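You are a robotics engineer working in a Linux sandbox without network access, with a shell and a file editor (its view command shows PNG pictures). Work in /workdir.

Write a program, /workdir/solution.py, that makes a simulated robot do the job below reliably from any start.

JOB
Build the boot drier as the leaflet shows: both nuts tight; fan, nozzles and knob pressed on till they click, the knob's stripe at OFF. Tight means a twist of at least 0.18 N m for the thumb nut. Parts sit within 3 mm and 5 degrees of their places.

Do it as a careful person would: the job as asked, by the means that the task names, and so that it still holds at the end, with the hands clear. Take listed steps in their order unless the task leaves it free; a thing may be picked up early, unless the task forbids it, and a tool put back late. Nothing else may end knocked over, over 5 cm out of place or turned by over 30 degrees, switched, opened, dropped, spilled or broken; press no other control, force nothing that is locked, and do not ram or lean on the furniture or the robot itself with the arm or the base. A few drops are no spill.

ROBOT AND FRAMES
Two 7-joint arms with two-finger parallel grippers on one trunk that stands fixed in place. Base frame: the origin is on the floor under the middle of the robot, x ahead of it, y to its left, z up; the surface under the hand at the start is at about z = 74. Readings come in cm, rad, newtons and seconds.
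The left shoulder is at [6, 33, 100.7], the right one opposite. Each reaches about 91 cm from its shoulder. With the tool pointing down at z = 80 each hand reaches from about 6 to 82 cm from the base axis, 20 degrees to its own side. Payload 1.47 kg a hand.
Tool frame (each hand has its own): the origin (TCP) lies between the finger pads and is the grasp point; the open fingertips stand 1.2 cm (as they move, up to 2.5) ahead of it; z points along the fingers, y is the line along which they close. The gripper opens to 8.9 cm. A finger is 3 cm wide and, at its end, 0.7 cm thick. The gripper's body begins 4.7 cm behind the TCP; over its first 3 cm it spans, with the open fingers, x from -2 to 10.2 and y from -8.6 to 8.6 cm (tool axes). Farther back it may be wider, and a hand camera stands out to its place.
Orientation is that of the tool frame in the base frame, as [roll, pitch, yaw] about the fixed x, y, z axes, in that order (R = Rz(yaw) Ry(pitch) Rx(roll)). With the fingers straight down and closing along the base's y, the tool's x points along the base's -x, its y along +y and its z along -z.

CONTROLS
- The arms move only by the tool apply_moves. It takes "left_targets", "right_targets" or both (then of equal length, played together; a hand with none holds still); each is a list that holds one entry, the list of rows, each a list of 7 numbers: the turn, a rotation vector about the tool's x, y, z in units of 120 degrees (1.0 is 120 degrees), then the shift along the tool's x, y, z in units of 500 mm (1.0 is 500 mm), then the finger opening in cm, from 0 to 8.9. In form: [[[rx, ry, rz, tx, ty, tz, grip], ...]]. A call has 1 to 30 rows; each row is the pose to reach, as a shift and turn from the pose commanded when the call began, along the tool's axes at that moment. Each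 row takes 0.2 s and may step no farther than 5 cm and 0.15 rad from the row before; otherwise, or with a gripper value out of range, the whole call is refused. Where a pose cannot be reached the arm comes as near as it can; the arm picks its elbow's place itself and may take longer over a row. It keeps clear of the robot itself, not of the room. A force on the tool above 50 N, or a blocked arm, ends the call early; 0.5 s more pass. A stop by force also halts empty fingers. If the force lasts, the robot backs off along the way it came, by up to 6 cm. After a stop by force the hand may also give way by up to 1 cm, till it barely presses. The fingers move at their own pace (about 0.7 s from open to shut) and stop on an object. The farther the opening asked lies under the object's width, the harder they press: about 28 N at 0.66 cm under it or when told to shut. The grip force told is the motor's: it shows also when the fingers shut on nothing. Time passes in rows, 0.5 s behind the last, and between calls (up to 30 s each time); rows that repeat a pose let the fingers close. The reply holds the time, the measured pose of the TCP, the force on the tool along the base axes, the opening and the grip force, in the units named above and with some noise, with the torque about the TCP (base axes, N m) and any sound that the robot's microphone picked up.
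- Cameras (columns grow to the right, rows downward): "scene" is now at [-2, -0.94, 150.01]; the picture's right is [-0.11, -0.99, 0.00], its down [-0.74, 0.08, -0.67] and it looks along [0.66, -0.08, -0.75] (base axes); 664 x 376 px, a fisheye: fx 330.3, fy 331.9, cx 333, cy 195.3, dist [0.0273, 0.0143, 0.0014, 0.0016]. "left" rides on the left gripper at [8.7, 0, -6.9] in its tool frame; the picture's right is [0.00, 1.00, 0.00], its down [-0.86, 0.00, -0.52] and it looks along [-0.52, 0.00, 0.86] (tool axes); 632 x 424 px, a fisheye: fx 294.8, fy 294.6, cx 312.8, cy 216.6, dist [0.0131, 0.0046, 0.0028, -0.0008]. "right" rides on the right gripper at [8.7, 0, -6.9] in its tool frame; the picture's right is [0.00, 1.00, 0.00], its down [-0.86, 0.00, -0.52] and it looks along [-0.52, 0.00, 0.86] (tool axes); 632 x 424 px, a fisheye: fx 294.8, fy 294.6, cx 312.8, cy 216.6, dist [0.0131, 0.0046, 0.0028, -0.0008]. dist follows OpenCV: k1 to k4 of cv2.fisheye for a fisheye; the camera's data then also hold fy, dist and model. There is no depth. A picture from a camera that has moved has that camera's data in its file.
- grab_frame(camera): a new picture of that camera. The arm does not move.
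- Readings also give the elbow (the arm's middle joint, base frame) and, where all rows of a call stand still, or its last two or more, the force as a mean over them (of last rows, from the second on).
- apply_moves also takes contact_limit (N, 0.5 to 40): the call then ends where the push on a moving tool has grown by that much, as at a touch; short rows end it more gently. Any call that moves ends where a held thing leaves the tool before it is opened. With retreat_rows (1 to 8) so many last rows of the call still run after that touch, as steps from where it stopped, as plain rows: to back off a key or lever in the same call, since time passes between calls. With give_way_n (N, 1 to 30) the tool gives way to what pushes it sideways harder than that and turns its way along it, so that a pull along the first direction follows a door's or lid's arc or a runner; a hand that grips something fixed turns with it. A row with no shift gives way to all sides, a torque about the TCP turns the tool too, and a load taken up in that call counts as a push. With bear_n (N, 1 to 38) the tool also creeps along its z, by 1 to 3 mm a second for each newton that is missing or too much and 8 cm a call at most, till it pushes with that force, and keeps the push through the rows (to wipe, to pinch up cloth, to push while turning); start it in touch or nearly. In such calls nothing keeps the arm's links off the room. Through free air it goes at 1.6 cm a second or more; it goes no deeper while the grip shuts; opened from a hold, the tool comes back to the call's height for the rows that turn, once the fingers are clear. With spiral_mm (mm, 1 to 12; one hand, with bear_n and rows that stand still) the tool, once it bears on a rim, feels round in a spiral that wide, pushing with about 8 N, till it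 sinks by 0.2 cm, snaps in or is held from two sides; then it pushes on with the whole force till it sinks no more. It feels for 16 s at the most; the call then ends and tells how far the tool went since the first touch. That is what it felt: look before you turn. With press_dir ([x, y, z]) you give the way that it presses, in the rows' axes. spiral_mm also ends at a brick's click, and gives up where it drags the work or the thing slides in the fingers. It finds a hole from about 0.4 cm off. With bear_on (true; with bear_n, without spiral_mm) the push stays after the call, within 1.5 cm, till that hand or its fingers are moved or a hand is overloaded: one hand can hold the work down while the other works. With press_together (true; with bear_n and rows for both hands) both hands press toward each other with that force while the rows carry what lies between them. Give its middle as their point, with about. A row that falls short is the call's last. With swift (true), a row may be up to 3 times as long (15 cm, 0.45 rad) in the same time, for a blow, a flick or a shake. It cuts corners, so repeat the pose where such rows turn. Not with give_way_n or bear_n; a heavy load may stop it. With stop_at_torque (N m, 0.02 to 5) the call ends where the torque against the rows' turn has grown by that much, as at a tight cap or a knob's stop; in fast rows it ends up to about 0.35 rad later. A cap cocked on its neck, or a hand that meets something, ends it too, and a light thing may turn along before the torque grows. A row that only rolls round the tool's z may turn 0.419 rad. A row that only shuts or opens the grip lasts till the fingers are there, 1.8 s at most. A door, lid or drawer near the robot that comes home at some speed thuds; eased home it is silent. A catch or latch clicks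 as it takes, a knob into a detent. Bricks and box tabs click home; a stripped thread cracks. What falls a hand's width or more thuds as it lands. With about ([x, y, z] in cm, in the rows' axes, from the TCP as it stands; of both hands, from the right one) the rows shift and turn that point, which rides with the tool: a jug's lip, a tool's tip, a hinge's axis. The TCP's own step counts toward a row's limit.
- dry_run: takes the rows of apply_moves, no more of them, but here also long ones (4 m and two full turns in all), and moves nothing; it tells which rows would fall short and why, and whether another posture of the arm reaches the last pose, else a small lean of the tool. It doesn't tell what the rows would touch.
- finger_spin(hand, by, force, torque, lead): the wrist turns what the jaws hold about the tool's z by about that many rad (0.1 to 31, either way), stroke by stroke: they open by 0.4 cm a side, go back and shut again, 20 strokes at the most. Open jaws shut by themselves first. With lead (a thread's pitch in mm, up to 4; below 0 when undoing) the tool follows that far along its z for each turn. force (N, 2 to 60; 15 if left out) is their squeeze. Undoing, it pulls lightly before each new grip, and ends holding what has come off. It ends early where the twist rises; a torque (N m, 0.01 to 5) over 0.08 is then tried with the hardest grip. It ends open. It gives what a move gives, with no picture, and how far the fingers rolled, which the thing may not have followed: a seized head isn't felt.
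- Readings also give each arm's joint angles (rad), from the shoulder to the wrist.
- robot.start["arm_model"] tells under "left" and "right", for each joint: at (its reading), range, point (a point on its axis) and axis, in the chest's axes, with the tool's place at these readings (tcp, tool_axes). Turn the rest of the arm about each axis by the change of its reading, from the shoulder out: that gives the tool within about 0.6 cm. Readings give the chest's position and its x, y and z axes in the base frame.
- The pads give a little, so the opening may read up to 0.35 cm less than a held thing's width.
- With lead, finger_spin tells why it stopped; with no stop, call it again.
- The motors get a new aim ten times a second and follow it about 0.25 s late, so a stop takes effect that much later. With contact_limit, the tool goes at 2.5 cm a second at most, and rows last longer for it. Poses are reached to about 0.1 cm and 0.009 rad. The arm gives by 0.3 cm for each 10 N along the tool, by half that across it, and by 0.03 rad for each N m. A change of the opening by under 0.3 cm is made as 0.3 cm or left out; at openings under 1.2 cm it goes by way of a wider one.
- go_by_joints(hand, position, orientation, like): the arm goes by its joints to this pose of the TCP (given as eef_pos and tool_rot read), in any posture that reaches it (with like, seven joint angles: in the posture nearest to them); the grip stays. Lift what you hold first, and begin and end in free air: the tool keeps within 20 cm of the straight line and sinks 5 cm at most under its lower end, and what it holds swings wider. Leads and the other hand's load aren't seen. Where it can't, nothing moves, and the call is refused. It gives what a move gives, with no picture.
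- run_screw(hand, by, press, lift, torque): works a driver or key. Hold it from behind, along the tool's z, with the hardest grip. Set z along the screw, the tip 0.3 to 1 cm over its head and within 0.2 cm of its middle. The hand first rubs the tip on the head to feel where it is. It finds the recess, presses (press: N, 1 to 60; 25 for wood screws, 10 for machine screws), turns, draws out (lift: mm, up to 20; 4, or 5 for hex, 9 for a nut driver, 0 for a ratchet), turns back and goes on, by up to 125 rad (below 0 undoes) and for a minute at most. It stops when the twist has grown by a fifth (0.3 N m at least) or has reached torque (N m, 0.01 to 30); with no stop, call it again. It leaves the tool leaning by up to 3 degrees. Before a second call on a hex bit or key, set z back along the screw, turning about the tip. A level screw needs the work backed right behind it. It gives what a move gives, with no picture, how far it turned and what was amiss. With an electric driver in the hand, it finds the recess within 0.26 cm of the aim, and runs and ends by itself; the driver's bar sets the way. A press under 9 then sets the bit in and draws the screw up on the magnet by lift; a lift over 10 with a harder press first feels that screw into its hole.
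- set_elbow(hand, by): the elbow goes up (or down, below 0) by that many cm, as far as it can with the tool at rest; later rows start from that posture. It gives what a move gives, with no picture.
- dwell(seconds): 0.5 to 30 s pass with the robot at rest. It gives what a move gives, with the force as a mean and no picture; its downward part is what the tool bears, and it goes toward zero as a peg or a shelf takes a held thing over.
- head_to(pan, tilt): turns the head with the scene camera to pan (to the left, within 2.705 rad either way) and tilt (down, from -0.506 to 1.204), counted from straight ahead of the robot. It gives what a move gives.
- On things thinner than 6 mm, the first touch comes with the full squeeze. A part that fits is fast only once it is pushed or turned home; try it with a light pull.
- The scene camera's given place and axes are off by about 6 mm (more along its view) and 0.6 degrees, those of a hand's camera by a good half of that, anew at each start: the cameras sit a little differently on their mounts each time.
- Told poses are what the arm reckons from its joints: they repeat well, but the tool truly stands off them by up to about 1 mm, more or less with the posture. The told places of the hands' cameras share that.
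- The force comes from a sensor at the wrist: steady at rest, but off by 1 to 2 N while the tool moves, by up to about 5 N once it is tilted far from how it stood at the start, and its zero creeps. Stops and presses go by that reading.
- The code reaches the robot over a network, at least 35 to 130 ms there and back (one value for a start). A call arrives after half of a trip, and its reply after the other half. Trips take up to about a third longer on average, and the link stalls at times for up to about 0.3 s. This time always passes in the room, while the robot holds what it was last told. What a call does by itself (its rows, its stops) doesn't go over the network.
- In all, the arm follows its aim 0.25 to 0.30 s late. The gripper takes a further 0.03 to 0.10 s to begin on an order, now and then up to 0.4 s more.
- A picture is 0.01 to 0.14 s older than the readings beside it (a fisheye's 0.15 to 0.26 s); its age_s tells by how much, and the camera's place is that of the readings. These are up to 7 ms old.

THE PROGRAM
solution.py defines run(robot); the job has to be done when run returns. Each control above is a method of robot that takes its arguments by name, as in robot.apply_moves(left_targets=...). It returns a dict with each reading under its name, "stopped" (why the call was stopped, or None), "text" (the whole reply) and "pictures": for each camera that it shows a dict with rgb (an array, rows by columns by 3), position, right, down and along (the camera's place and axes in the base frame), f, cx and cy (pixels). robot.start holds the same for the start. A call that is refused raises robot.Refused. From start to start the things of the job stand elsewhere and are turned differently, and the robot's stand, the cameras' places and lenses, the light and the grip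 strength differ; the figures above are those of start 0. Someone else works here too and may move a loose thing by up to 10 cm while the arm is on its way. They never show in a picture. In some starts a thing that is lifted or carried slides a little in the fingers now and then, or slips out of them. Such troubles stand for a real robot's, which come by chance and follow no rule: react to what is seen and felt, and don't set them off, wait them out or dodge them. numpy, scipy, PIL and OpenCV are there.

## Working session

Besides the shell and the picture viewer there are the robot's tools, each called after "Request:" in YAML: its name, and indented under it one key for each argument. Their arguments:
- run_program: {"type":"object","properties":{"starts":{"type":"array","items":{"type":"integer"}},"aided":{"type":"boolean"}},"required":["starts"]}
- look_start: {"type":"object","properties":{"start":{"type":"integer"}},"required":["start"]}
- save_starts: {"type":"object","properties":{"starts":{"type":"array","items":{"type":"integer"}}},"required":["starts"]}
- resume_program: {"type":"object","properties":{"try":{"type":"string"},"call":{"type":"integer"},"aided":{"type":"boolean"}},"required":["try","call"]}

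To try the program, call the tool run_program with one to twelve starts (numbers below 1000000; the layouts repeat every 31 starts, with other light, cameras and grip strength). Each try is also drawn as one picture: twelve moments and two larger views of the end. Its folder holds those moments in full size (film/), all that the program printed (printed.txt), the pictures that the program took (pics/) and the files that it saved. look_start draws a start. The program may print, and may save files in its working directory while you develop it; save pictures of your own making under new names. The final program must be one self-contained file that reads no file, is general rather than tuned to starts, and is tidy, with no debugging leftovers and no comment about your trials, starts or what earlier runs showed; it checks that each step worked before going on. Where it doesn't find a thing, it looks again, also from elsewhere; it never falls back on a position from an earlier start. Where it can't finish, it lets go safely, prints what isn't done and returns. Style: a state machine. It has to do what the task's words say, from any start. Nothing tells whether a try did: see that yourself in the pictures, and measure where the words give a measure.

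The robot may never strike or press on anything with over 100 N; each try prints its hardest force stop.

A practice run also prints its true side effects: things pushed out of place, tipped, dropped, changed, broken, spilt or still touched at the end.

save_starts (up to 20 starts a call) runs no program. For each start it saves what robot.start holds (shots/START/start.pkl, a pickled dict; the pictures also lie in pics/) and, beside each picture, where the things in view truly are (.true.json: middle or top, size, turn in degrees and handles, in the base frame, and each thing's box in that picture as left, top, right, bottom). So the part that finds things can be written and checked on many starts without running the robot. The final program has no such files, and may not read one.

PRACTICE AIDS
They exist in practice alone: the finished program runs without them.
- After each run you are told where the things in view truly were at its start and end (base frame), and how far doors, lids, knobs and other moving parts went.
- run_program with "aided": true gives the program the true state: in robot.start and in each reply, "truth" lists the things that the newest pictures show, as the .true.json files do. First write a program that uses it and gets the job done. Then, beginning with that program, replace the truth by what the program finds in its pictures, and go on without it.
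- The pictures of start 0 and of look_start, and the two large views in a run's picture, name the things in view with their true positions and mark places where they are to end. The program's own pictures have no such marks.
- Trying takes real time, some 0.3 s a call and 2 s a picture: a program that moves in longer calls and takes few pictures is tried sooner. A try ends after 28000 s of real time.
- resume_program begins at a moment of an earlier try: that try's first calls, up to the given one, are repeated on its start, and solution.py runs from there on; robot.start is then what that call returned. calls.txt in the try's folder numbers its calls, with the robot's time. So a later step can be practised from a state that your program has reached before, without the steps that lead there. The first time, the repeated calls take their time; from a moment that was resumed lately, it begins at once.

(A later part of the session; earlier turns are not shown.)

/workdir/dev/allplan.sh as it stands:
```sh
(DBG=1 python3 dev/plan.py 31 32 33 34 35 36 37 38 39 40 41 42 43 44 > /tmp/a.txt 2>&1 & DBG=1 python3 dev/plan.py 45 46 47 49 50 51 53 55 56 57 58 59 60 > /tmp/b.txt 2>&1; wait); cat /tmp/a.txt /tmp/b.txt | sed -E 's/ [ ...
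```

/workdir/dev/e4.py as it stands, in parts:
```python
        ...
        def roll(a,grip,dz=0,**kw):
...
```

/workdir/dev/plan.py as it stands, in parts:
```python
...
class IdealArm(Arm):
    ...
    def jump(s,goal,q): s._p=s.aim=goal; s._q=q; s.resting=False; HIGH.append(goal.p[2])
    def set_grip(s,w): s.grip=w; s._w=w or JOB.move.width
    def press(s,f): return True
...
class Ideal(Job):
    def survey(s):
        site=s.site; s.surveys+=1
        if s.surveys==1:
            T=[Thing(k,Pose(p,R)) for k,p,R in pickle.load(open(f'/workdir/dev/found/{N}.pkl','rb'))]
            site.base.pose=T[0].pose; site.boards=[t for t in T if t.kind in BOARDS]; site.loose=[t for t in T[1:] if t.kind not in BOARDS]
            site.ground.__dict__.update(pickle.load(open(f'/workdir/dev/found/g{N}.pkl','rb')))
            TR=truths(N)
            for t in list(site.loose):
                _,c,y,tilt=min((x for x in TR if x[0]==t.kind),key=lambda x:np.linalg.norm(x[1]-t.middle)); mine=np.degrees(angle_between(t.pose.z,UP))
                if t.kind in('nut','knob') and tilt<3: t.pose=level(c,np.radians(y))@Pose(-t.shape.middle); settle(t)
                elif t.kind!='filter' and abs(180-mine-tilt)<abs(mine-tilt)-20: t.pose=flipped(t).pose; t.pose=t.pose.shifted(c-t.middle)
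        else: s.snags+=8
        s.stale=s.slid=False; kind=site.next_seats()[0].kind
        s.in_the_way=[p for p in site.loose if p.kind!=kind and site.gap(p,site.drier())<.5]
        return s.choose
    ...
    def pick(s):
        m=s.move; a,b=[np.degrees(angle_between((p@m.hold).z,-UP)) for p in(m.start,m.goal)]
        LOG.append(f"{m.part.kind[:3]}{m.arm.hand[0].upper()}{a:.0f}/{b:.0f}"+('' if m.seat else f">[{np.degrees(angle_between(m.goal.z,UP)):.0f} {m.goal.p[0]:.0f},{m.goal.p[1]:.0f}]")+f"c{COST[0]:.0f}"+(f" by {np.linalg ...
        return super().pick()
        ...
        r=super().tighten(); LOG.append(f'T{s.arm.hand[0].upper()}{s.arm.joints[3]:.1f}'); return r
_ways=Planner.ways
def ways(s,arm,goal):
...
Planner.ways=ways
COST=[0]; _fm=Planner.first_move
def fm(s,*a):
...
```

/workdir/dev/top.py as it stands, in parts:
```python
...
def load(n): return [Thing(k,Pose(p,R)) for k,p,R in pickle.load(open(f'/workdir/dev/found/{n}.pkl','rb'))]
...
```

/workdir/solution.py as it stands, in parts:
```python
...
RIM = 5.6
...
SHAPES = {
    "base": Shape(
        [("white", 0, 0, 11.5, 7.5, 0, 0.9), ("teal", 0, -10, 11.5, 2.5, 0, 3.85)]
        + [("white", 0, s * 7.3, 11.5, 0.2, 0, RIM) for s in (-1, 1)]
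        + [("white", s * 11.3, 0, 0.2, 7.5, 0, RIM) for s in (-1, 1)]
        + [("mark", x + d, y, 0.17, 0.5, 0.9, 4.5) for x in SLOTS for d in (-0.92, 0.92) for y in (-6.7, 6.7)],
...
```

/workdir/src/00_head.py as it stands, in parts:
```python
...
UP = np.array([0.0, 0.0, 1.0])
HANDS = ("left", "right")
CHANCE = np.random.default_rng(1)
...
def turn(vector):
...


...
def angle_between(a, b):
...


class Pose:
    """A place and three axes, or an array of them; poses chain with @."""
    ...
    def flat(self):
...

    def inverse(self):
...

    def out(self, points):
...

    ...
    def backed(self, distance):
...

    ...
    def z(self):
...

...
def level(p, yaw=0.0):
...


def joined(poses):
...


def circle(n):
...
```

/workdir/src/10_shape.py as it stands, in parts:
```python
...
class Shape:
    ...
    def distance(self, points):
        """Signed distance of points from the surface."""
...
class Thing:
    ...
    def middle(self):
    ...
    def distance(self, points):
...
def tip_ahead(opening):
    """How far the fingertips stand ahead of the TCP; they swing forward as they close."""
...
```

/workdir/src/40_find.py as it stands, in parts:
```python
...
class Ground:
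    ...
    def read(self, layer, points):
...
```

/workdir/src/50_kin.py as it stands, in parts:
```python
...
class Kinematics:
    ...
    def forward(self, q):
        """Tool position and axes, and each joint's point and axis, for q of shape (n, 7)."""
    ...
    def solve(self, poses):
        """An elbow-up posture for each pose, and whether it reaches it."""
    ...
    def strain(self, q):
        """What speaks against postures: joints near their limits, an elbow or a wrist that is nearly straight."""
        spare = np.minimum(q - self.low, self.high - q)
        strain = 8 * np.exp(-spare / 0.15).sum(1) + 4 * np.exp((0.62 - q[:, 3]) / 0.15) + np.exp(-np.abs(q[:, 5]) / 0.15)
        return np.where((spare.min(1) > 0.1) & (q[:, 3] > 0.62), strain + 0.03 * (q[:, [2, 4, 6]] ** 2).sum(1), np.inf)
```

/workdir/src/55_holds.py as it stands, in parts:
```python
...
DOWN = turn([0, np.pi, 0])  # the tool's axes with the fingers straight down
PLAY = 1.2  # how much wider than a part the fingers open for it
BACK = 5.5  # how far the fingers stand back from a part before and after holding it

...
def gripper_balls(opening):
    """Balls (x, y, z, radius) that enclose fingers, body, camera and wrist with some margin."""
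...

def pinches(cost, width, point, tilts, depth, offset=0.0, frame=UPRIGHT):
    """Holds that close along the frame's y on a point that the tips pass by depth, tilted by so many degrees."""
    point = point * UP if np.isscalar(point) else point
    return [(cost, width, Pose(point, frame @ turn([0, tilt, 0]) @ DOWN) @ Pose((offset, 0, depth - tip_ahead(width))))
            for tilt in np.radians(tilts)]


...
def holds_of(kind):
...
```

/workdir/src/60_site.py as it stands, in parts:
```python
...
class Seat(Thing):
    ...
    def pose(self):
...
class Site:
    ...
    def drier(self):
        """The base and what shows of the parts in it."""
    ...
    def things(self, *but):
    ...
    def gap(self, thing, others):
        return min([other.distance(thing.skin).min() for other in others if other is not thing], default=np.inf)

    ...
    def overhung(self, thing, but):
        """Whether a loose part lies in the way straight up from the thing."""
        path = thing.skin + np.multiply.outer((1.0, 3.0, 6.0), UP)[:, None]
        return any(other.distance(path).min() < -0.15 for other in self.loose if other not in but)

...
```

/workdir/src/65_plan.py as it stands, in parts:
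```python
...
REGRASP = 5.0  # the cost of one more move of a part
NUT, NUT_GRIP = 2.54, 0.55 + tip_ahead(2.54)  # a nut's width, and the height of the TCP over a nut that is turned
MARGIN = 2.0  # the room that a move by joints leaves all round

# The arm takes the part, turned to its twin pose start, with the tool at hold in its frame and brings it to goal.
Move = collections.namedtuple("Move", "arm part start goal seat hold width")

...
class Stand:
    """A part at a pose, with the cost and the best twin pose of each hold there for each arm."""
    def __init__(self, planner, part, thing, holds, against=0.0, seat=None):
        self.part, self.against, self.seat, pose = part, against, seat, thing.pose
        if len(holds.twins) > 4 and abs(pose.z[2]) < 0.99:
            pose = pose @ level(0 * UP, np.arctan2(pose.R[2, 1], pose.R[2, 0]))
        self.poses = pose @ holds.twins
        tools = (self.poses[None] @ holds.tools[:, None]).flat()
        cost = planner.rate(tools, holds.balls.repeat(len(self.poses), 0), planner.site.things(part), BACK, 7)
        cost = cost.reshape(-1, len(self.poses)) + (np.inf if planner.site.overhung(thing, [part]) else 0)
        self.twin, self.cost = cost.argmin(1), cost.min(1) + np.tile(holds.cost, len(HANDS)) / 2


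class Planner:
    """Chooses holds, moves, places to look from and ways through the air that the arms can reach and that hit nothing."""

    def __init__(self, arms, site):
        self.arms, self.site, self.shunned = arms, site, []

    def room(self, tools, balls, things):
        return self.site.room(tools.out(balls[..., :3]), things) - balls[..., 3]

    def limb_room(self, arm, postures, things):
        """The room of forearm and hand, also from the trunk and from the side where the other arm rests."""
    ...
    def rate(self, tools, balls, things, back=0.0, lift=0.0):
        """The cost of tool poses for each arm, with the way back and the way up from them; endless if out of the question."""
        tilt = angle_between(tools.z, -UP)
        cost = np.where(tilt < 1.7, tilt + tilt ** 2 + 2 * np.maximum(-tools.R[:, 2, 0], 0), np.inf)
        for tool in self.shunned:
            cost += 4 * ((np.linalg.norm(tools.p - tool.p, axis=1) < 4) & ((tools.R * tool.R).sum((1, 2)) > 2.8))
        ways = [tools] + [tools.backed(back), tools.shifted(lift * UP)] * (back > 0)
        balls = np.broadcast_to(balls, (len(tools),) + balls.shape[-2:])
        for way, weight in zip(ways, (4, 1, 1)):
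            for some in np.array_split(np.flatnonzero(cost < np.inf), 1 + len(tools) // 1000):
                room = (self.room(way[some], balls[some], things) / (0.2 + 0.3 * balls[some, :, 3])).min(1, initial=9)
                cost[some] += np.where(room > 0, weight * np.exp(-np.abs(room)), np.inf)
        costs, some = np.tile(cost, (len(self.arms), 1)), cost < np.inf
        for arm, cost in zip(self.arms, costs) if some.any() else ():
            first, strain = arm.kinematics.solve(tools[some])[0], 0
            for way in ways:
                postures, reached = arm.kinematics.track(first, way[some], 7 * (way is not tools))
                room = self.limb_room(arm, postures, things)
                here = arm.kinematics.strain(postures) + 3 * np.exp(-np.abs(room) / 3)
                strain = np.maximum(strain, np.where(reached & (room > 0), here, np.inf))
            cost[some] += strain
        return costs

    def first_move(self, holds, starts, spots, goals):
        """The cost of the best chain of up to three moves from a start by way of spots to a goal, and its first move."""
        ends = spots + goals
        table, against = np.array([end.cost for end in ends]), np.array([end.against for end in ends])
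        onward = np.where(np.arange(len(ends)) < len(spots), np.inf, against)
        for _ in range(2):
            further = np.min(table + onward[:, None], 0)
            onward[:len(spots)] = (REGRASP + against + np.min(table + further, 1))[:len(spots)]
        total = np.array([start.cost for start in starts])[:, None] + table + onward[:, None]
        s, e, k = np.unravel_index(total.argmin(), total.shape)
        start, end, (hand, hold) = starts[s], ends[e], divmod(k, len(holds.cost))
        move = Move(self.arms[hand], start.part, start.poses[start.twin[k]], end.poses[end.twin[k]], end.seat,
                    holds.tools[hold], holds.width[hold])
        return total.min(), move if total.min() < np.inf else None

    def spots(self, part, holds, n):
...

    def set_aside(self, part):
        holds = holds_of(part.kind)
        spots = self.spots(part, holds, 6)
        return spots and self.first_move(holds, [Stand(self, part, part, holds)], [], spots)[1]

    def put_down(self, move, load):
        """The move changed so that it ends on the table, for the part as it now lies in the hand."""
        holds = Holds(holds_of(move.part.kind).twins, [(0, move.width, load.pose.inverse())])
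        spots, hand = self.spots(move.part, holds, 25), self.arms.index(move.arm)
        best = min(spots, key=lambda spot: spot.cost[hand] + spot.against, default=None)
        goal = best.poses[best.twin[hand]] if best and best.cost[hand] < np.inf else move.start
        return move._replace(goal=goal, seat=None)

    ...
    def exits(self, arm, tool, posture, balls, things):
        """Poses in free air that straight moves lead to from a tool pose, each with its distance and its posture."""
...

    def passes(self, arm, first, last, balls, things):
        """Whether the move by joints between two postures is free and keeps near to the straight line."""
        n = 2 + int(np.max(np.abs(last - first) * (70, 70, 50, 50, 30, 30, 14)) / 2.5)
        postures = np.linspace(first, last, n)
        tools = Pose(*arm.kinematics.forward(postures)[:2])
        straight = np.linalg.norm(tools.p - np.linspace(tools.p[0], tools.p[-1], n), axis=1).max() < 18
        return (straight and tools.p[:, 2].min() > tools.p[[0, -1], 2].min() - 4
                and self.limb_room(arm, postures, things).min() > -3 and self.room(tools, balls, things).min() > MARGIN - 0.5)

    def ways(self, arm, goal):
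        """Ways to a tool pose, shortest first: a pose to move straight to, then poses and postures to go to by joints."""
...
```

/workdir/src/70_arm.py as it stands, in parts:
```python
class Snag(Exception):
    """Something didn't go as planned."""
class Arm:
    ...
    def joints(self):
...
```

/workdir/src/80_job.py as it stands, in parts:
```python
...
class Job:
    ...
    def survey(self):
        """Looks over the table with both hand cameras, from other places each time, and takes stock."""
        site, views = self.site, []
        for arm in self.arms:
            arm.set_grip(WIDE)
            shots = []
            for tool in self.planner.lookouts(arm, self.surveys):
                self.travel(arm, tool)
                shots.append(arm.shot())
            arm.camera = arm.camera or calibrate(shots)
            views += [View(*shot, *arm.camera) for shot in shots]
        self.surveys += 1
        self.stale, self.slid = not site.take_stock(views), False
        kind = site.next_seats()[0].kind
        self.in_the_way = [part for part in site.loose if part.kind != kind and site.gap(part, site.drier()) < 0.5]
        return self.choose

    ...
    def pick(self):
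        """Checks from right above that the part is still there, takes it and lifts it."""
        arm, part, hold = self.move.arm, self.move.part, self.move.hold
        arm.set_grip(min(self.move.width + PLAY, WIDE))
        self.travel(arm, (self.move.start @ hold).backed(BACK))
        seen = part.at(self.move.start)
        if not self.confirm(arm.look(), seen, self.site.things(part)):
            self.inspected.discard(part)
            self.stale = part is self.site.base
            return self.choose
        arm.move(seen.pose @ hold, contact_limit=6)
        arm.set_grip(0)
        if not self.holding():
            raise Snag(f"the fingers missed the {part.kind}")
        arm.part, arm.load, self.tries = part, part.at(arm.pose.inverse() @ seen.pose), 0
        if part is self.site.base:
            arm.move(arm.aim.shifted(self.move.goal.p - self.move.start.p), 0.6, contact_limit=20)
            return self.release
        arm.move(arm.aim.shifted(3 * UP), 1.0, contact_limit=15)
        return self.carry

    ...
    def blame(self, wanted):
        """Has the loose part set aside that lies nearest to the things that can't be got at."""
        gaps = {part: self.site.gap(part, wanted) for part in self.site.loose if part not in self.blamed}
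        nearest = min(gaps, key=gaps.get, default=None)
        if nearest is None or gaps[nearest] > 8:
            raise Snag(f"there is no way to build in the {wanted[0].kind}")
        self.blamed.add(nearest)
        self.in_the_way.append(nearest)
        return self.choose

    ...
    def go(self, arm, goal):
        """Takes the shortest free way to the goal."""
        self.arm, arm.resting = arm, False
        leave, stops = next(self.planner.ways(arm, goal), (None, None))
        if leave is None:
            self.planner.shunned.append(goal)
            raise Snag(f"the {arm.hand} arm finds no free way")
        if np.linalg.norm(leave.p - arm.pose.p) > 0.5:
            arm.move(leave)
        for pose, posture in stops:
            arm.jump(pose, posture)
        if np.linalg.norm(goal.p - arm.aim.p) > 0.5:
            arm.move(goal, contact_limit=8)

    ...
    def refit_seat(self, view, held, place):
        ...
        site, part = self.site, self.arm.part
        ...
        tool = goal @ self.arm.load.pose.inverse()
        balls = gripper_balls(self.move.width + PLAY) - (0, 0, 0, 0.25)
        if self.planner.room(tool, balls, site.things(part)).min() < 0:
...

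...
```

```bash
cd /workdir; python3 - <<'EOF'
s=open('/workdir/dev/plan.py').read()
s=s.replace("COST=[0];","""_bi=Planner.build_in
def bi(s,parts,seats):
    m=_bi(s,parts,seats)
    if m is None and os.environ.get('DBG')=='2':
        H=holds_of(parts[0].kind); n=len(H.cost)
        for p in parts+seats:
            st=Stand(s,parts[0] if p in seats else p,p,H); ks=np.argsort(st.cost)[:5]
            _print('  ',type(p).__name__,p.middle,p.pose.z,'overhung',s.site.overhung(p,[p]),[(HANDS[k//n][0],int(k%n),round(float(H.width[k%n]),1),round(np.degrees(angle_between(H.tools[k%n].z,-UP))),round(float(st.cost[k]),1)) for k in ks if st.cost[k]<99])
            if st.cost.min()==np.inf:
                tools=(st.poses[None]@H.tools[:,None]).flat(); B=H.balls.repeat(len(st.poses),0); r=s.room(tools,B,s.site.things(p)); rr=np.where(tools.z[:,2]<.1,r.min(1),-9)
                for k in np.argsort(-rr)[:3]:
                    b=B[k,r[k].argmin()]; c=tools[k].out(b[:3]); _print('      best room %.2f'%rr[k],'z',tools[k].z,'x',tools[k].R[:,0],'w',H.width[k//len(st.poses)],'ball',b,min((round(float(t.distance(c)),2),t.kind) for t in s.site.things(p)),'ground',s.site.ground.read(s.site.ground.height,c))
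        _print('   spots',[(t.middle.round(0).tolist(),round(float(a),1)) for t,a in s.site.spots(parts[0],2)]); s.site.loose=[]; JOB.snags=99
    return m
Planner.build_in=bi
COST=[0];""",1)
open('/workdir/dev/plan.py','w').write(s)
EOF
(DBG=2 python3 dev/plan.py 34 41 45 47 > /tmp/a.txt 2>&1 & DBG=2 python3 dev/plan.py 49 55 56 > /tmp/b.txt 2>&1; wait); cat /tmp/a.txt /tmp/b.txt | grep -v "^[0-9]" | cut -c1-260
```

```text
   Thing [33.56 38.16 74.54] [ 1.    0.03 -0.05] overhung False []
      best room -0.03 z [-0.05  0.25 -0.97] x [-0.02  0.97  0.25] w 4.45 ball [-1.5   3.58  2.15  0.12] (0.13, 'cover board') ground 74.0
      best room -0.03 z [-0.05  0.25 -0.97] x [ 0.02 -0.97 -0.25] w 4.45 ball [ 1.5  -3.58  2.15  0.12] (0.13, 'cover board') ground 74.0
      best room -0.04 z [-0.05 -0.01 -1.  ] x [ 0.03 -1.    0.01] w 4.45 ball [-1.5  -3.58  2.15  0.12] (3.09, 'cover board') ground 74.0
   Seat [54.53 -9.1  77.13] [-0. -0.  1.] overhung False [('r', 13, 1.4, 0, 0.9), ('r', 19, 1.4, 0, 0.9), ('l', 19, 1.4, 0, 1.0), ('l', 13, 1.4, 0, 1.0), ('r', 20, 1.4, 15, 1.3)]
   spots [([43.0, 29.0, 77.0], 0.7), ([44.0, 49.0, 76.0], 1.0), ([47.0, 48.0, 75.0], 3.2), ([57.0, 52.0, 75.0], 3.2), ([40.0, 24.0, 82.0], 3.5), ([41.0, 23.0, 82.0], 3.6)]
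   Thing [ 46.39 -23.55  76.7 ] [-0.29 -0.96  0.  ] overhung False []
      best room -0.01 z [ 0.68 -0.21 -0.71] x [ 0.68 -0.21  0.71] w 4.8 ball [-1.5   3.76  2.08  0.12] (0.11, 'tube board') ground 74.0
      best room -0.04 z [ 0.25 -0.08 -0.97] x [ 0.29  0.96 -0.  ] w 3.6 ball [0.75 2.4  2.29 0.12] (0.08, 'tube board') ground 74.0
      best room -0.04 z [ 0.25 -0.08 -0.97] x [-0.29 -0.96  0.  ] w 3.6 ball [-0.75 -2.4   2.29  0.12] (0.08, 'tube board') ground 74.0
   Thing [ 41.72 -14.37  75.8 ] [-0.93 -0.38  0.  ] overhung False []
      best room -0.41 z [ 0.59  0.44 -0.68] x [-0.72 -0.1  -0.68] w 3.6 ball [-0.75  3.16  2.29  0.12] (-0.29, 'covered base') ground 74.0
      best room -0.41 z [ 0.59  0.44 -0.68] x [0.72 0.1  0.68] w 3.6 ball [ 0.75 -3.16  2.29  0.12] (-0.29, 'covered base') ground 74.0
      best room -0.64 z [ 0.3   0.59 -0.75] x [0.9  0.1  0.43] w 3.6 ball [-1.5   3.16  2.29  0.12] (2.06, 'tube board') ground 74.0
   Seat [54.6   4.31 96.45] [0. 0. 1.] overhung False [('l', 11, 3.6, 0, 0.1), ('r', 11, 3.6, 0, 0.3), ('l', 35, 3.6, 0, 0.3), ('l', 12, 3.6, 15, 0.4), ('r', 35, 3.6, 0, 0.5)]
   Seat [46.2   4.51 91.45] [0. 0. 1.] overhung False [('l', 11, 3.6, 0, 0.3), ('r', 11, 3.6, 0, 0.4), ('l', 35, 3.6, 0, 0.5), ('r', 35, 3.6, 0, 0.6), ('l', 12, 3.6, 15, 0.6)]
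   spots [([37.0, -33.0, 77.0], 0.9), ([60.0, -38.0, 77.0], 1.0), ([51.0, -40.0, 77.0], 3.0), ([46.0, -36.0, 77.0], 2.8), ([38.0, -30.0, 77.0], 3.8), ([57.0, -38.0, 77.0], 3.9)]
   Thing [ 51.71 -15.05  76.7 ] [0.14 0.99 0.  ] overhung False []
      best room -0.03 z [ 0.21 -0.29 -0.93] x [-0.2  -0.95  0.25] w 3.6 ball [ 0.   -2.4   2.29  0.12] (0.09, 'tube board') ground 74.0
      best room -0.03 z [ 0.  0. -1.] x [-0.99  0.14 -0.  ] w 4.8 ball [ 0.    4.9  -3.02  1.3 ] (1.27, 'covered base') ground 74.0
      best room -0.03 z [ 0.  0. -1.] x [ 0.99 -0.14 -0.  ] w 4.8 ball [ 0.   -4.9  -3.02  1.3 ] (1.27, 'covered base') ground 74.0
   Seat [53.06  7.3  91.45] [-0. -0.  1.] overhung False [('l', 12, 3.6, 15, 0.6), ('r', 11, 3.6, 0, 0.8), ('r', 12, 3.6, 15, 0.8), ('l', 36, 3.6, 15, 0.8), ('l', 11, 3.6, 0, 0.8)]
   spots [([44.0, -24.0, 77.0], 0.6), ([44.0, -24.0, 77.0], 0.6), ([45.0, -27.0, 77.0], 2.7), ([44.0, -22.0, 77.0], 2.7), ([46.0, -21.0, 77.0], 3.7), ([43.0, -25.0, 77.0], 3.7)]
   Thing [ 52.39 -19.08  75.8 ] [-1.    0.02  0.  ] overhung False []
      best room -0.16 z [ 0.    0.26 -0.97] x [0.02 0.97 0.26] w 4.8 ball [ 1.5  -3.76  2.08  0.12] (-0.04, 'covered base') ground 74.0
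      best room -0.16 z [ 0.    0.26 -0.97] x [-0.02 -0.97 -0.26] w 4.8 ball [-1.5   3.76  2.08  0.12] (-0.04, 'covered base') ground 74.0
      best room -0.17 z [ 0.01  0.71 -0.71] x [0.01 0.71 0.71] w 4.8 ball [ 1.5  -3.76  2.08  0.12] (-0.05, 'covered base') ground 74.0
   Seat [47.44 -5.73 91.45] [ 0. -0.  1.] overhung False [('r', 11, 3.6, 0, 0.6), ('r', 35, 3.6, 0, 0.7), ('l', 12, 3.6, 15, 0.7), ('l', 11, 3.6, 0, 0.9), ('l', 36, 3.6, 15, 0.9)]
   spots [([49.0, -30.0, 77.0], 0.9), ([45.0, -32.0, 77.0], 0.9), ([52.0, -31.0, 77.0], 2.9), ([47.0, -33.0, 77.0], 2.9), ([52.0, -33.0, 77.0], 3.9), ([52.0, -32.0, 77.0], 3.9)]
   Thing [ 60.77 -21.36  75.8 ] [ 0.99 -0.17  0.  ] overhung False []
      best room -0.08 z [ 0.04  0.26 -0.97] x [-0.16 -0.95 -0.26] w 4.8 ball [-1.5   3.76  2.08  0.12] (0.04, 'covered base') ground 74.0
      best room -0.14 z [ 0.08  0.49 -0.87] x [-0.15 -0.85 -0.5 ] w 4.8 ball [-1.5   3.76  2.08  0.12] (-0.02, 'covered base') ground 74.0
      best room -0.14 z [ 0.08  0.49 -0.87] x [0.15 0.85 0.5 ] w 4.8 ball [ 1.5  -3.76  2.08  0.12] (-0.02, 'covered base') ground 74.0
   Seat [54.85 -2.51 91.45] [-0. -0.  1.] overhung False [('r', 12, 3.6, 15, 0.6), ('l', 12, 3.6, 15, 0.7), ('r', 11, 3.6, 0, 0.7), ('l', 11, 3.6, 0, 0.7), ('r', 36, 3.6, 15, 0.8)]
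   spots [([55.0, -35.0, 77.0], 0.9), ([54.0, -36.0, 77.0], 0.9), ([51.0, -33.0, 77.0], 2.9), ([57.0, -37.0, 77.0], 3.0), ([51.0, -34.0, 77.0], 3.9), ([54.0, -32.0, 77.0], 3.9)]
   Thing [48.78 -1.16 75.8 ] [ 0.94 -0.35  0.  ] overhung False []
      best room -0.24 z [ 0.6  -0.42 -0.68] x [ 0.73 -0.07  0.68] w 3.6 ball [-1.5  -3.16  2.29  0.12] (2.06, 'covered base') ground 74.0
      best room -0.24 z [ 0.6  -0.42 -0.68] x [-0.73  0.07 -0.68] w 3.6 ball [1.5  3.16 2.29 0.12] (2.06, 'covered base') ground 74.0
      best room -0.36 z [ 0.66 -0.25 -0.71] x [ 0.66 -0.25  0.71] w 3.6 ball [-1.5   3.16  2.29  0.12] (-0.24, 'tube board') ground 74.0
   Seat [62.44 15.76 91.45] [-0.  0.  1.] overhung False [('l', 11, 3.6, 0, 0.5), ('l', 35, 3.6, 0, 0.6), ('l', 12, 3.6, 15, 0.8), ('l', 36, 3.6, 15, 1.0), ('l', 13, 3.6, 30, 1.2)]
   spots [([51.0, -17.0, 77.0], 0.7), ([53.0, -19.0, 77.0], 0.8), ([48.0, -16.0, 77.0], 2.7), ([51.0, -18.0, 77.0], 2.8), ([52.0, -17.0, 77.0], 3.7), ([46.0, -11.0, 77.0], 3.8)]
   Thing [ 51.63 -34.61  76.7 ] [0.2  0.98 0.  ] overhung False []
      best room -0.01 z [ 0.69 -0.14 -0.71] x [ 0.69 -0.14  0.71] w 4.8 ball [-1.5  -3.76  2.08  0.12] (0.11, 'tube board') ground 74.0
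      best room -0.02 z [ 0.  0. -1.] x [-0.98  0.2   0.  ] w 4.8 ball [-1.5   3.76  2.08  0.12] (0.1, 'tube board') ground 74.0
      best room -0.02 z [ 0.  0. -1.] x [ 0.98 -0.2  -0.  ] w 4.8 ball [ 1.5  -3.76  2.08  0.12] (0.1, 'tube board') ground 74.0
   Seat [41.76 -7.57 91.45] [0. 0. 1.] overhung False [('r', 12, 3.6, 15, 0.8), ('r', 11, 3.6, 0, 0.9), ('r', 36, 3.6, 15, 0.9), ('r', 35, 3.6, 0, 1.0), ('l', 11, 3.6, 0, 1.1)]
   spots [([45.0, -31.0, 77.0], 0.5), ([48.0, -31.0, 77.0], 0.6), ([41.0, -35.0, 77.0], 2.6), ([40.0, -32.0, 77.0], 2.6), ([46.0, -33.0, 77.0], 3.5), ([48.0, -32.0, 77.0], 3.5)]
```

```bash
cd /workdir; python3 - <<'EOF'
p='/workdir/src/55_holds.py'; s=open(p).read()
s=s[:s.index("def pinches")]+'''# The tool's pose in the part's frame, the part's width there and the opening of the fingers before and after.
Hold = collections.namedtuple("Hold", "cost tool width opening")


def pinches(cost, width, point, tilts, depth, frame=UPRIGHT):
    """Holds that close along the frame's y on a point that the tips pass by depth, tilted by so many degrees."""
    point = point * UP if np.isscalar(point) else point
    return [Hold(cost, Pose(point, frame @ turn([0, tilt, 0]) @ DOWN).backed(tip_ahead(width) - depth), width, width + PLAY)
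            for tilt in np.radians(tilts)]


def plain_holds(kind):
    any_tilt, slight = range(-165, 181, 15), (0, -12, 12, -24, 24)
    across, lengthwise, both_ways = turn(np.pi / 2 * UP), np.roll(np.eye(3), 1, axis=0), turn(np.outer(circle(2), UP))
    if kind == "nozzle":
        return (pinches(0, 3.6, 2.8, any_tilt, 1.2) + pinches(0.4, 3.6, 2.8, any_tilt, 0.7)
                + pinches(0.6, 3.6, 2.8, (-135, -60, -45, 45, 60, 135), 0.25)
                + [hold for way, depth in itertools.product(both_ways, (1.1, 0.6))
                   for hold in pinches(2 - depth, 4.8, 2.4, [0], depth, lengthwise @ way)])
    if kind in LENGTH:
        return (pinches(0, 2.78, LENGTH[kind] - 3, any_tilt, 1.5) + pinches(0.6, 2.78, LENGTH[kind] - 3, any_tilt, 0.4)
                + pinches(0.6, 2.78, LENGTH[kind] / 2 + 0.5, any_tilt, 0.8))
    if kind == "fan":
        return pinches(0, 1.78, 2.7, [0], 0.7) + pinches(0.6, 1.78, 3, slight[1:], 0.35) + pinches(3, 7.3, 1.2, any_tilt, 0.6)
    if kind == "nut":
        return pinches(0, NUT, 1.0, any_tilt, 0.45) + pinches(1.5, NUT, 1.0, any_tilt, 0.2)
    if kind == "knob":
        return [hold for way in turn(np.outer(circle(18), UP)) for hold in pinches(0, 2.68, 1.3, any_tilt, 0.4, way)]
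    if kind == "filter":
        faces = [pinches(abs(y) / 3, 1.4, (0, y, 3.5), range(-60, 61, 15), 0.7, across) for y in (0, -3.5, 3.5)]
        edges = [pinches(2 - 2 * bite + abs(tilt), 4.45, (0, y, 2.225), [np.degrees(tilt)],
                         (bite - 1.5 * abs(np.sin(tilt))) / np.cos(tilt), lengthwise)
                 for y, bite, tilt in itertools.product((-4.5, 4.5), (0.45, 0.2), np.radians(range(-45, 46, 15)))]
        return sum(faces + edges, [])
    if kind == "base":
        return [hold for side, way in itertools.product((-1, 1), both_ways) for hold in
                pinches(0, 0.4, (0, 7.3 * side, 4.9), slight, 0.6, way)
                + pinches(0.5, 0.4, (11.3 * side, -4, 4.9), slight, 0.6, across @ way)]
    handle = 1.6 + RIM * (kind in BASES)
    return [hold for way in both_ways for hold in pinches(0, 1.3, handle, [0], 0.8, way)
            + pinches(0.5, 1.3, handle, slight[1:], 0.35, way) + pinches(1.5, 4.2, handle, slight, 0.35, across @ way)]


@functools.lru_cache(maxsize=None)
def holds_of(kind, cramped=False):
    """The ways to hold a part; for a cramped place also those at the pads' sides and with the fingers barely open."""
    offsets = (0, -0.6, 0.6, -1.1, 1.1)[:5 if cramped else 3 if kind in ("nut", "knob") else 1]
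    holds = [Hold(cost + 2 * abs(offset) + 2 * less, tool @ Pose((offset, 0, 0)), width, opening - less)
             for cost, tool, width, opening in plain_holds(kind) for offset in offsets for less in (0, 0.6)[:1 + cramped]]
    return [hold for hold in holds if (SHAPES[kind].distance(hold.tool.out(gripper_balls(hold.opening)[:, :3]))
                                       > gripper_balls(hold.opening)[:, 3] - 0.1).all()]


def twins_of(kind):
    """The moves that leave a part as it was."""
    if kind == "filter":
        return Pose(SHAPES[kind].middle, turn(np.pi * np.eye(4, 3, -1))) @ Pose(-SHAPES[kind].middle)
    return level(0 * UP, circle(1 if kind in (*BASES, "knob") else 2 if kind == "cover" else 24))
'''
s=s.replace("BACK = 5.5 ","NUT, NUT_GRIP = 2.54, 0.55 + tip_ahead(2.54)  # a nut's width, and the height of the TCP over a nut that is turned\nBACK = 5.5 ")
open(p,'w').write(s)

p='/workdir/src/65_plan.py'; s=open(p).read()
s=s.replace("NUT, NUT_GRIP = 2.54, 0.55 + tip_ahead(2.54)  # a nut's width, and the height of the TCP over a nut that is turned\n","")
s=s.replace('''# The arm takes the part, turned to its twin pose start, with the tool at hold in its frame and brings it to goal.
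Move = collections.namedtuple("Move", "arm part start goal seat hold width")''','''# The arm takes the part, seen as its twin at start, by the hold and brings it to the goal, which may be a seat.
Move = collections.namedtuple("Move", "arm part start goal seat hold")''')
a,b=s.index("        self.part, self.against, self.seat, pose ="),s.index("class Planner")
s=s[:a]+'''        self.part, self.against, self.seat = part, against, seat
        pose, twins = thing.pose, twins_of(part.kind)
        if len(twins) > 4 and abs(pose.z[2]) < 0.99:
            pose = pose @ level(0 * UP, np.arctan2(pose.R[2, 1], pose.R[2, 0]))
        self.poses, things, costs = pose @ twins, planner.site.things(part), []
        for k in range(0, len(holds), 1500 // len(twins)):
            some = holds[k:k + 1500 // len(twins)]
            tools = (self.poses[None] @ joined([hold.tool for hold in some])[:, None]).flat()
            balls = np.repeat([gripper_balls(hold.opening) for hold in some], len(twins), 0)
            costs.append(planner.rate(tools, balls, things, BACK, 7).reshape(len(HANDS), -1, len(twins)))
        costs = np.concatenate(costs, 1) + (np.inf if planner.site.overhung(thing, part) else 0)
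        self.twin, self.cost = costs.argmin(2).ravel(), (costs.min(2) + [hold.cost / 2 for hold in holds]).ravel()


'''+s[b:]
a,b=s.index("            for some in np.array_split"),s.index("        costs, some = np.tile")
s=s[:a]+'''            some = cost < np.inf
            room = (self.room(way[some], balls[some], things) / (0.2 + 0.3 * balls[some, :, 3])).min(1, initial=9)
            cost[some] += np.where(room > 0, weight * np.exp(-np.abs(room)), np.inf)
'''+s[b:]
s=s.replace('''divmod(k, len(holds.cost))
        move = Move(self.arms[hand], start.part, start.poses[start.twin[k]], end.poses[end.twin[k]], end.seat,
                    holds.tools[hold], holds.width[hold])''','''divmod(k, len(holds))
        move = Move(self.arms[hand], start.part, start.poses[start.twin[k]], end.poses[end.twin[k]], end.seat, holds[hold])''')
a,b=s.index("    def set_aside"),s.index("        spots, hand = self.spots(move.part")
s=s[:a]+'''    def set_aside(self, part):
        """A move that takes the part to a free place, upright if it can be."""
        holds = holds_of(part.kind, cramped=True)
        cost = Stand(self, part, part, holds).cost.reshape(len(HANDS), -1).min(0)
        holds = [holds[k] for k in np.argsort(cost)[:80] if cost[k] < np.inf]
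        spots = holds and self.spots(part, holds, 6)
        return self.first_move(holds, [Stand(self, part, part, holds)], [], spots)[1] if spots else None

    def put_down(self, move, load):
        """The move changed so that it ends on the table, for the part as it now lies in the hand."""
        holds = [move.hold._replace(tool=load.pose.inverse())]
'''+s[b:]
a=s.index("    def passes(")
s=s[:a]+'''    def stops(self, arm, first, last, balls, things):
        """The postures at which a move by joints pauses so as to keep near to straight lines; None if it isn't free."""
        n = 12 * (1 + int(np.max(np.abs(last - first) * (70, 70, 50, 50, 30, 30, 14)) / 30))
        postures = np.linspace(first, last, n + 1)
        tools = Pose(*arm.kinematics.forward(postures)[:2])
        if self.limb_room(arm, postures, things).min() < -3 or self.room(tools, balls, things).min() < MARGIN - 0.5:
            return None
        for pieces in (1, 2, 3, 4):
            marks = np.arange(0, n + 1, n // pieces)
            chords = np.transpose([np.interp(np.arange(n + 1), marks, column) for column in tools.p[marks].T])
            if np.linalg.norm(tools.p - chords, axis=1).max() < 15 and (tools.p - chords)[:, 2].min() > -4:
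                break
        return [(tools[k], postures[k]) for k in marks[1:-1]]

    def way(self, arm, goal):
        """The shortest free way to a tool pose: a pose to move straight to, then poses and postures to go to by joints."""
        balls, things = gripper_balls(round(arm.opening, 1)), self.site.things(arm.part)
        if arm.load:
            skin = arm.load.pose.out(CHANCE.choice(arm.load.shape.points, 120))
            balls = np.vstack([balls, np.c_[skin, np.full(len(skin), 0.3)]])
        starts = self.exits(arm, arm.pose, arm.joints, balls, things)
        ends = self.exits(arm, goal, arm.kinematics.solve(goal.flat())[0][0], balls, things)
        pairs = sorted(itertools.product(starts, ends), key=lambda pair: pair[0][0] + 1.5 * pair[1][0])
        for (_, leave, first), (_, enter, last) in pairs:
            stops = self.stops(arm, first, last, balls, things)
            if stops is not None:
                return leave, stops + [(enter, last)]
        rest = arm.kinematics.solve(arm.rest.flat())[0][0]
        for (_, leave, first), (_, enter, last) in pairs[::-10]:
            there, on = self.stops(arm, first, rest, balls, things), self.stops(arm, rest, last, balls, things)
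            if there is not None and on is not None:
                return leave, there + [(arm.rest, rest)] + on + [(enter, last)]
        self.shunned.append(goal)
        raise Snag(f"the {arm.hand} arm finds no free way")
'''
open(p,'w').write(s)

p='/workdir/src/60_site.py'; s=open(p).read()
s=s.replace("for other in self.loose if other not in but)","for other in self.loose if other is not but)")
s=s.replace("others if other is not thing], default=np.inf)","others], default=np.inf)")
open(p,'w').write(s)

p='/workdir/src/50_kin.py'; s=open(p).read()
s=s.replace('''        spare = np.minimum(q - self.low, self.high - q)
''','''        spare = np.minimum(q - self.low, self.high - q) - np.where(q > 0, (0, 0, 0, 0.25, 0, 0.5, 0), (0, 0, 0, 0, 0, 0.25, 0))
''').replace("strain + 0.03 * (q[:, [2, 4, 6]] ** 2).sum(1)","strain + q ** 2 @ (0, 0, 1, 0, 0.05, 0, 0.03)")
open(p,'w').write(s)

p='/workdir/src/80_job.py'; s=open(p).read()
s=s.replace("self.move.part, self.move.hold\n","self.move.part, self.move.hold.tool\n").replace("min(self.move.width + PLAY, WIDE)","self.move.hold.opening").replace("gripper_balls(self.move.width + PLAY)","gripper_balls(self.move.hold.opening)").replace("self.move.width","self.move.hold.width")
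s=s.replace('''        leave, stops = next(self.planner.ways(arm, goal), (None, None))
        if leave is None:
            self.planner.shunned.append(goal)
            raise Snag(f"the {arm.hand} arm finds no free way")
''','''        leave, stops = self.planner.way(arm, goal)
''').replace("site.gap(part, site.drier()) < 0.5","site.gap(part, site.drier()) < 1.5")
s=s.replace('"""Has the loose part set aside that lies nearest to the things that can\'t be got at."""','"""Has a loose part set aside where things can\'t be got at: one of these themselves, then the nearest."""')
open(p,'w').write(s)

s=open('/workdir/dev/plan.py').read()
s=s.replace("JOB.move.width","JOB.move.hold.width").replace("p@m.hold)","p@m.hold.tool)").replace("site.drier())<.5","site.drier())<1.5")
a,b=s.index("_ways=Planner.ways"),s.index("_bi=Planner") if s.index("_bi=Planner")>s.index("_ways=Planner.ways") else s.index("COST=[0];")
s=s[:a]+s[b:]
s=s.replace("n=len(H.cost)","n=len(H)").replace("H.width[k%n]","H[k%n].width").replace("H.tools[k%n]","H[k%n].tool").replace("H.tools[:,None]","joined([h.tool for h in H])[:,None]").replace("H.balls.repeat(len(st.poses),0)","np.repeat([gripper_balls(h.opening) for h in H],len(st.poses),0)").replace("H.width[k//len(st.poses)]","H[k//len(st.poses)].width")
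s=s.replace('''+f"c{COST[0]:.0f}"''','''+f"c{COST[0]:.0f}"+('*' if m.hold.opening-m.hold.width<1 else '')''')
open('/workdir/dev/plan.py','w').write(s)
EOF
sed -i 's/ \[a-z\]{3}\[LR\]0\\\/0c\[0-3\]/ [a-z]{3}[LR](0\\\/0|15\\\/15)c[0-4]/' dev/allplan.sh; cat dev/allplan.sh | cut -c190-; sh dev/allplan.sh
```

```text
a.txt /tmp/b.txt | sed -E 's/ [a-z]{3}[LR](0\/0|15\/15)c[0-4]//g' | cut -c1-400
31 L0 41s shoR13/60>[0 60,-54]c8 filL28/60>[90 42,44]c24 filL75/15c7 nutR12/15c5 TR2.1 nutR0/0>[90 47,23]c22 nutL15/75c10 TL2.0 nozR15/75c5 nozR45/45c10 «OK»
32 L1 33s TR1.9 TL1.9 knoR0/0>[0 45,-54]c9 nozR15/75c5 nozR15/75c5 nozR15/75c9 nozR0/0>[90 55,-32]c20 nozR45/45c8 «OK»
33 L2 28s TL2.3 nutR15/15c5 TL1.7 nozL15/75c6 nozR30/60c6 nozL15/90c9 «OK»
34 L3 32s nozR0/0>[90 61,-55]c10 filL30/60>[90 41,23]c25 filR75/15c7 TR2.0 TL1.8 nozR30/60c5 nozR30/60c6 nozR15/75c12 «OK»
35 L4 25s fanL12/12c3 filL8/0c2 TR1.9 TL2.2 nozR15/75c5 nozR15/75c6 nozL15/75c7 «OK»
36 L5 29s TR1.8 TL1.8 nozL0/90c5 nozR0/0>[90 58,-32]c16 nozR15/75c5 «OK»
37 L6 27s TR1.5 TL1.7 nozR15/75c6 nozL13/90c11 «OK»
38 L7 43s nozR0/0>[180 67,-2]c7 TL1.6 TL2.4 nozL0/90c7 nozL15/90c9 nozR60/30>[90 48,-22]c24 nozR30/60c6 «OK»
39 L8 31s filL45/45>[90 44,29]c25 filL75/15c7 TL1.9 nutR15/15c5 TR1.9 knoR24/15c7 nozR0/90c6 nozR15/75c9 «Snag in choose: there is no way to build in the nozzle» «Snag in choose: there is no way to build in the nozzle» «Snag in choose: there is no way to build in the nozzle» !short «Not done: 1 x nozzle» «Snag in finish: the right arm finds no free way»
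40 L9 32s filL15/15c5 TR1.8 TL1.9 nozL0/90c6 nozR0/0>[90 49,-33]c15 nozR15/75c5 «OK»
41 L10 34s nozR15/0>[90 66,-46]c9 filL15/15c6 TR2.1 nutR15/15c5 TL2.0 nozR15/75c6 nozR30/60c7 nozR30/15>[90 41,-26]c23 nozL0/90c7 «OK»
42 L11 30s nozR0/0>[90 41,-52]c8 TR1.9 TL1.9 nozR15/75c5 nozL15/75c6 nozR45/45c7 «OK»
43 L12 24s filL15/15c7 filL15/15c6 TR1.9 TL2.1 nozL30/60c6 nozR15/75c6 nozL15/75c7 nozR15/75c8 «OK»
44 L13 26s nozR0/0>[90 63,-54]c8 TR1.9 TL1.7 nozR0/90c5 nozR15/75c6 nozL0/90c9 «OK»
45 L14 30s TR1.8 TL1.8 nozR15/75c5 nozR30/60c6 nozL30/60c8 nozR0/0>[90 41,-24]c19 nozL0/90c7 «OK»
46 L15 26s basL0/0>[0 62,12]c0 by 4.6 TL2.0 nutR30/30c6 TL0.9 lonR30/30c3 nozL0/90c5 nozR15/75c6 «OK»
47 L16 32s nozL0/0>[90 57,49]c10 TR1.5 TR2.3 nozL15/75c5 nozR0/90c6 nozR15/75c7 nozR0/90c12 «OK»
49 L18 33s nozR0/0>[90 48,-51]c8 filL30/60>[90 52,16]c26 filL45/45c9 TR1.8 TL1.5 shoR0/90c6 nozR15/75c5 nozR15/75c5 nozR30/60c6 nozR0/0>[90 55,-35]c16 nozR15/75c6 «OK»
50 L19 38s shoR3/45>[0 67,-37]c5 fanL2/12c2 TL2.0 nutR15/15c5 TL1.1 nozR15/75c5 nozL33/60c6 «OK»
51 L20 32s shoR0/60>[0 66,-36]c6 basL0/0>[0 58,3]c0 by 4.6 filL8/0c2 TL2.0 TL0.9 shoR0/90c7 nozR30/60c5 «OK»
53 L22 27s basL0/0>[0 60,3]c0 by 4.6 TL1.9 TL0.9 nozR15/75c5 nozL0/90c6 nozL30/60c6 «OK»
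55 L24 34s nozL0/0>[90 42,6]c9 TR1.5 TL1.9 knoR30/30c9 nozR10/60c4 nozR0/90c6 nozL30/0>[90 49,-16]c17 nozL15/75c6 «OK»
56 L25 28s filL9/15c3 covL7/0c1 TR1.8 TR2.3 nozR15/75c5 nozR0/90c6 nozR30/60c7 nozR15/0>[90 46,-36]c20 nozR15/75c6 «OK»
57 L26 25s covL24/24c3 TR1.4 TL1.0 knoR15/15c6 nozR15/75c5 nozR15/75c7 «OK»
58 L27 33s nozR15/0>[90 52,-55]c7 filL45/45>[90 49,26]c25 filL75/15c6 TR2.0 TL2.1 shoL15/75c7 nozR15/75c5 nozR15/75c5 nozR45/45c7 nozR33/60c13 «OK»
59 L28 29s filL30/60>[90 43,12]c24 filR60/30c7 TR1.6 TL1.8 knoR30/30c5 shoR30/30c4 nozR15/75c5 nozL33/60c11 «OK»
60 L29 25s TL1.8 nutR60/30c10 TL1.0 nozR15/75c5 nozR15/75c5 nozR30/60c6 nozR45/45c8 «OK»
```

```bash
cd /workdir && ls && wc -l src/*.py
```

```text
dev
old
pics
runs
shots
solution.py
src
start0
  103 src/00_head.py
  199 src/10_shape.py
   64 src/15_parts.py
  101 src/20_view.py
   85 src/30_fit.py
  265 src/40_find.py
   67 src/50_kin.py
   79 src/55_holds.py
  123 src/60_site.py
  217 src/65_plan.py
   83 src/70_arm.py
  312 src/80_job.py
 1698 total
```

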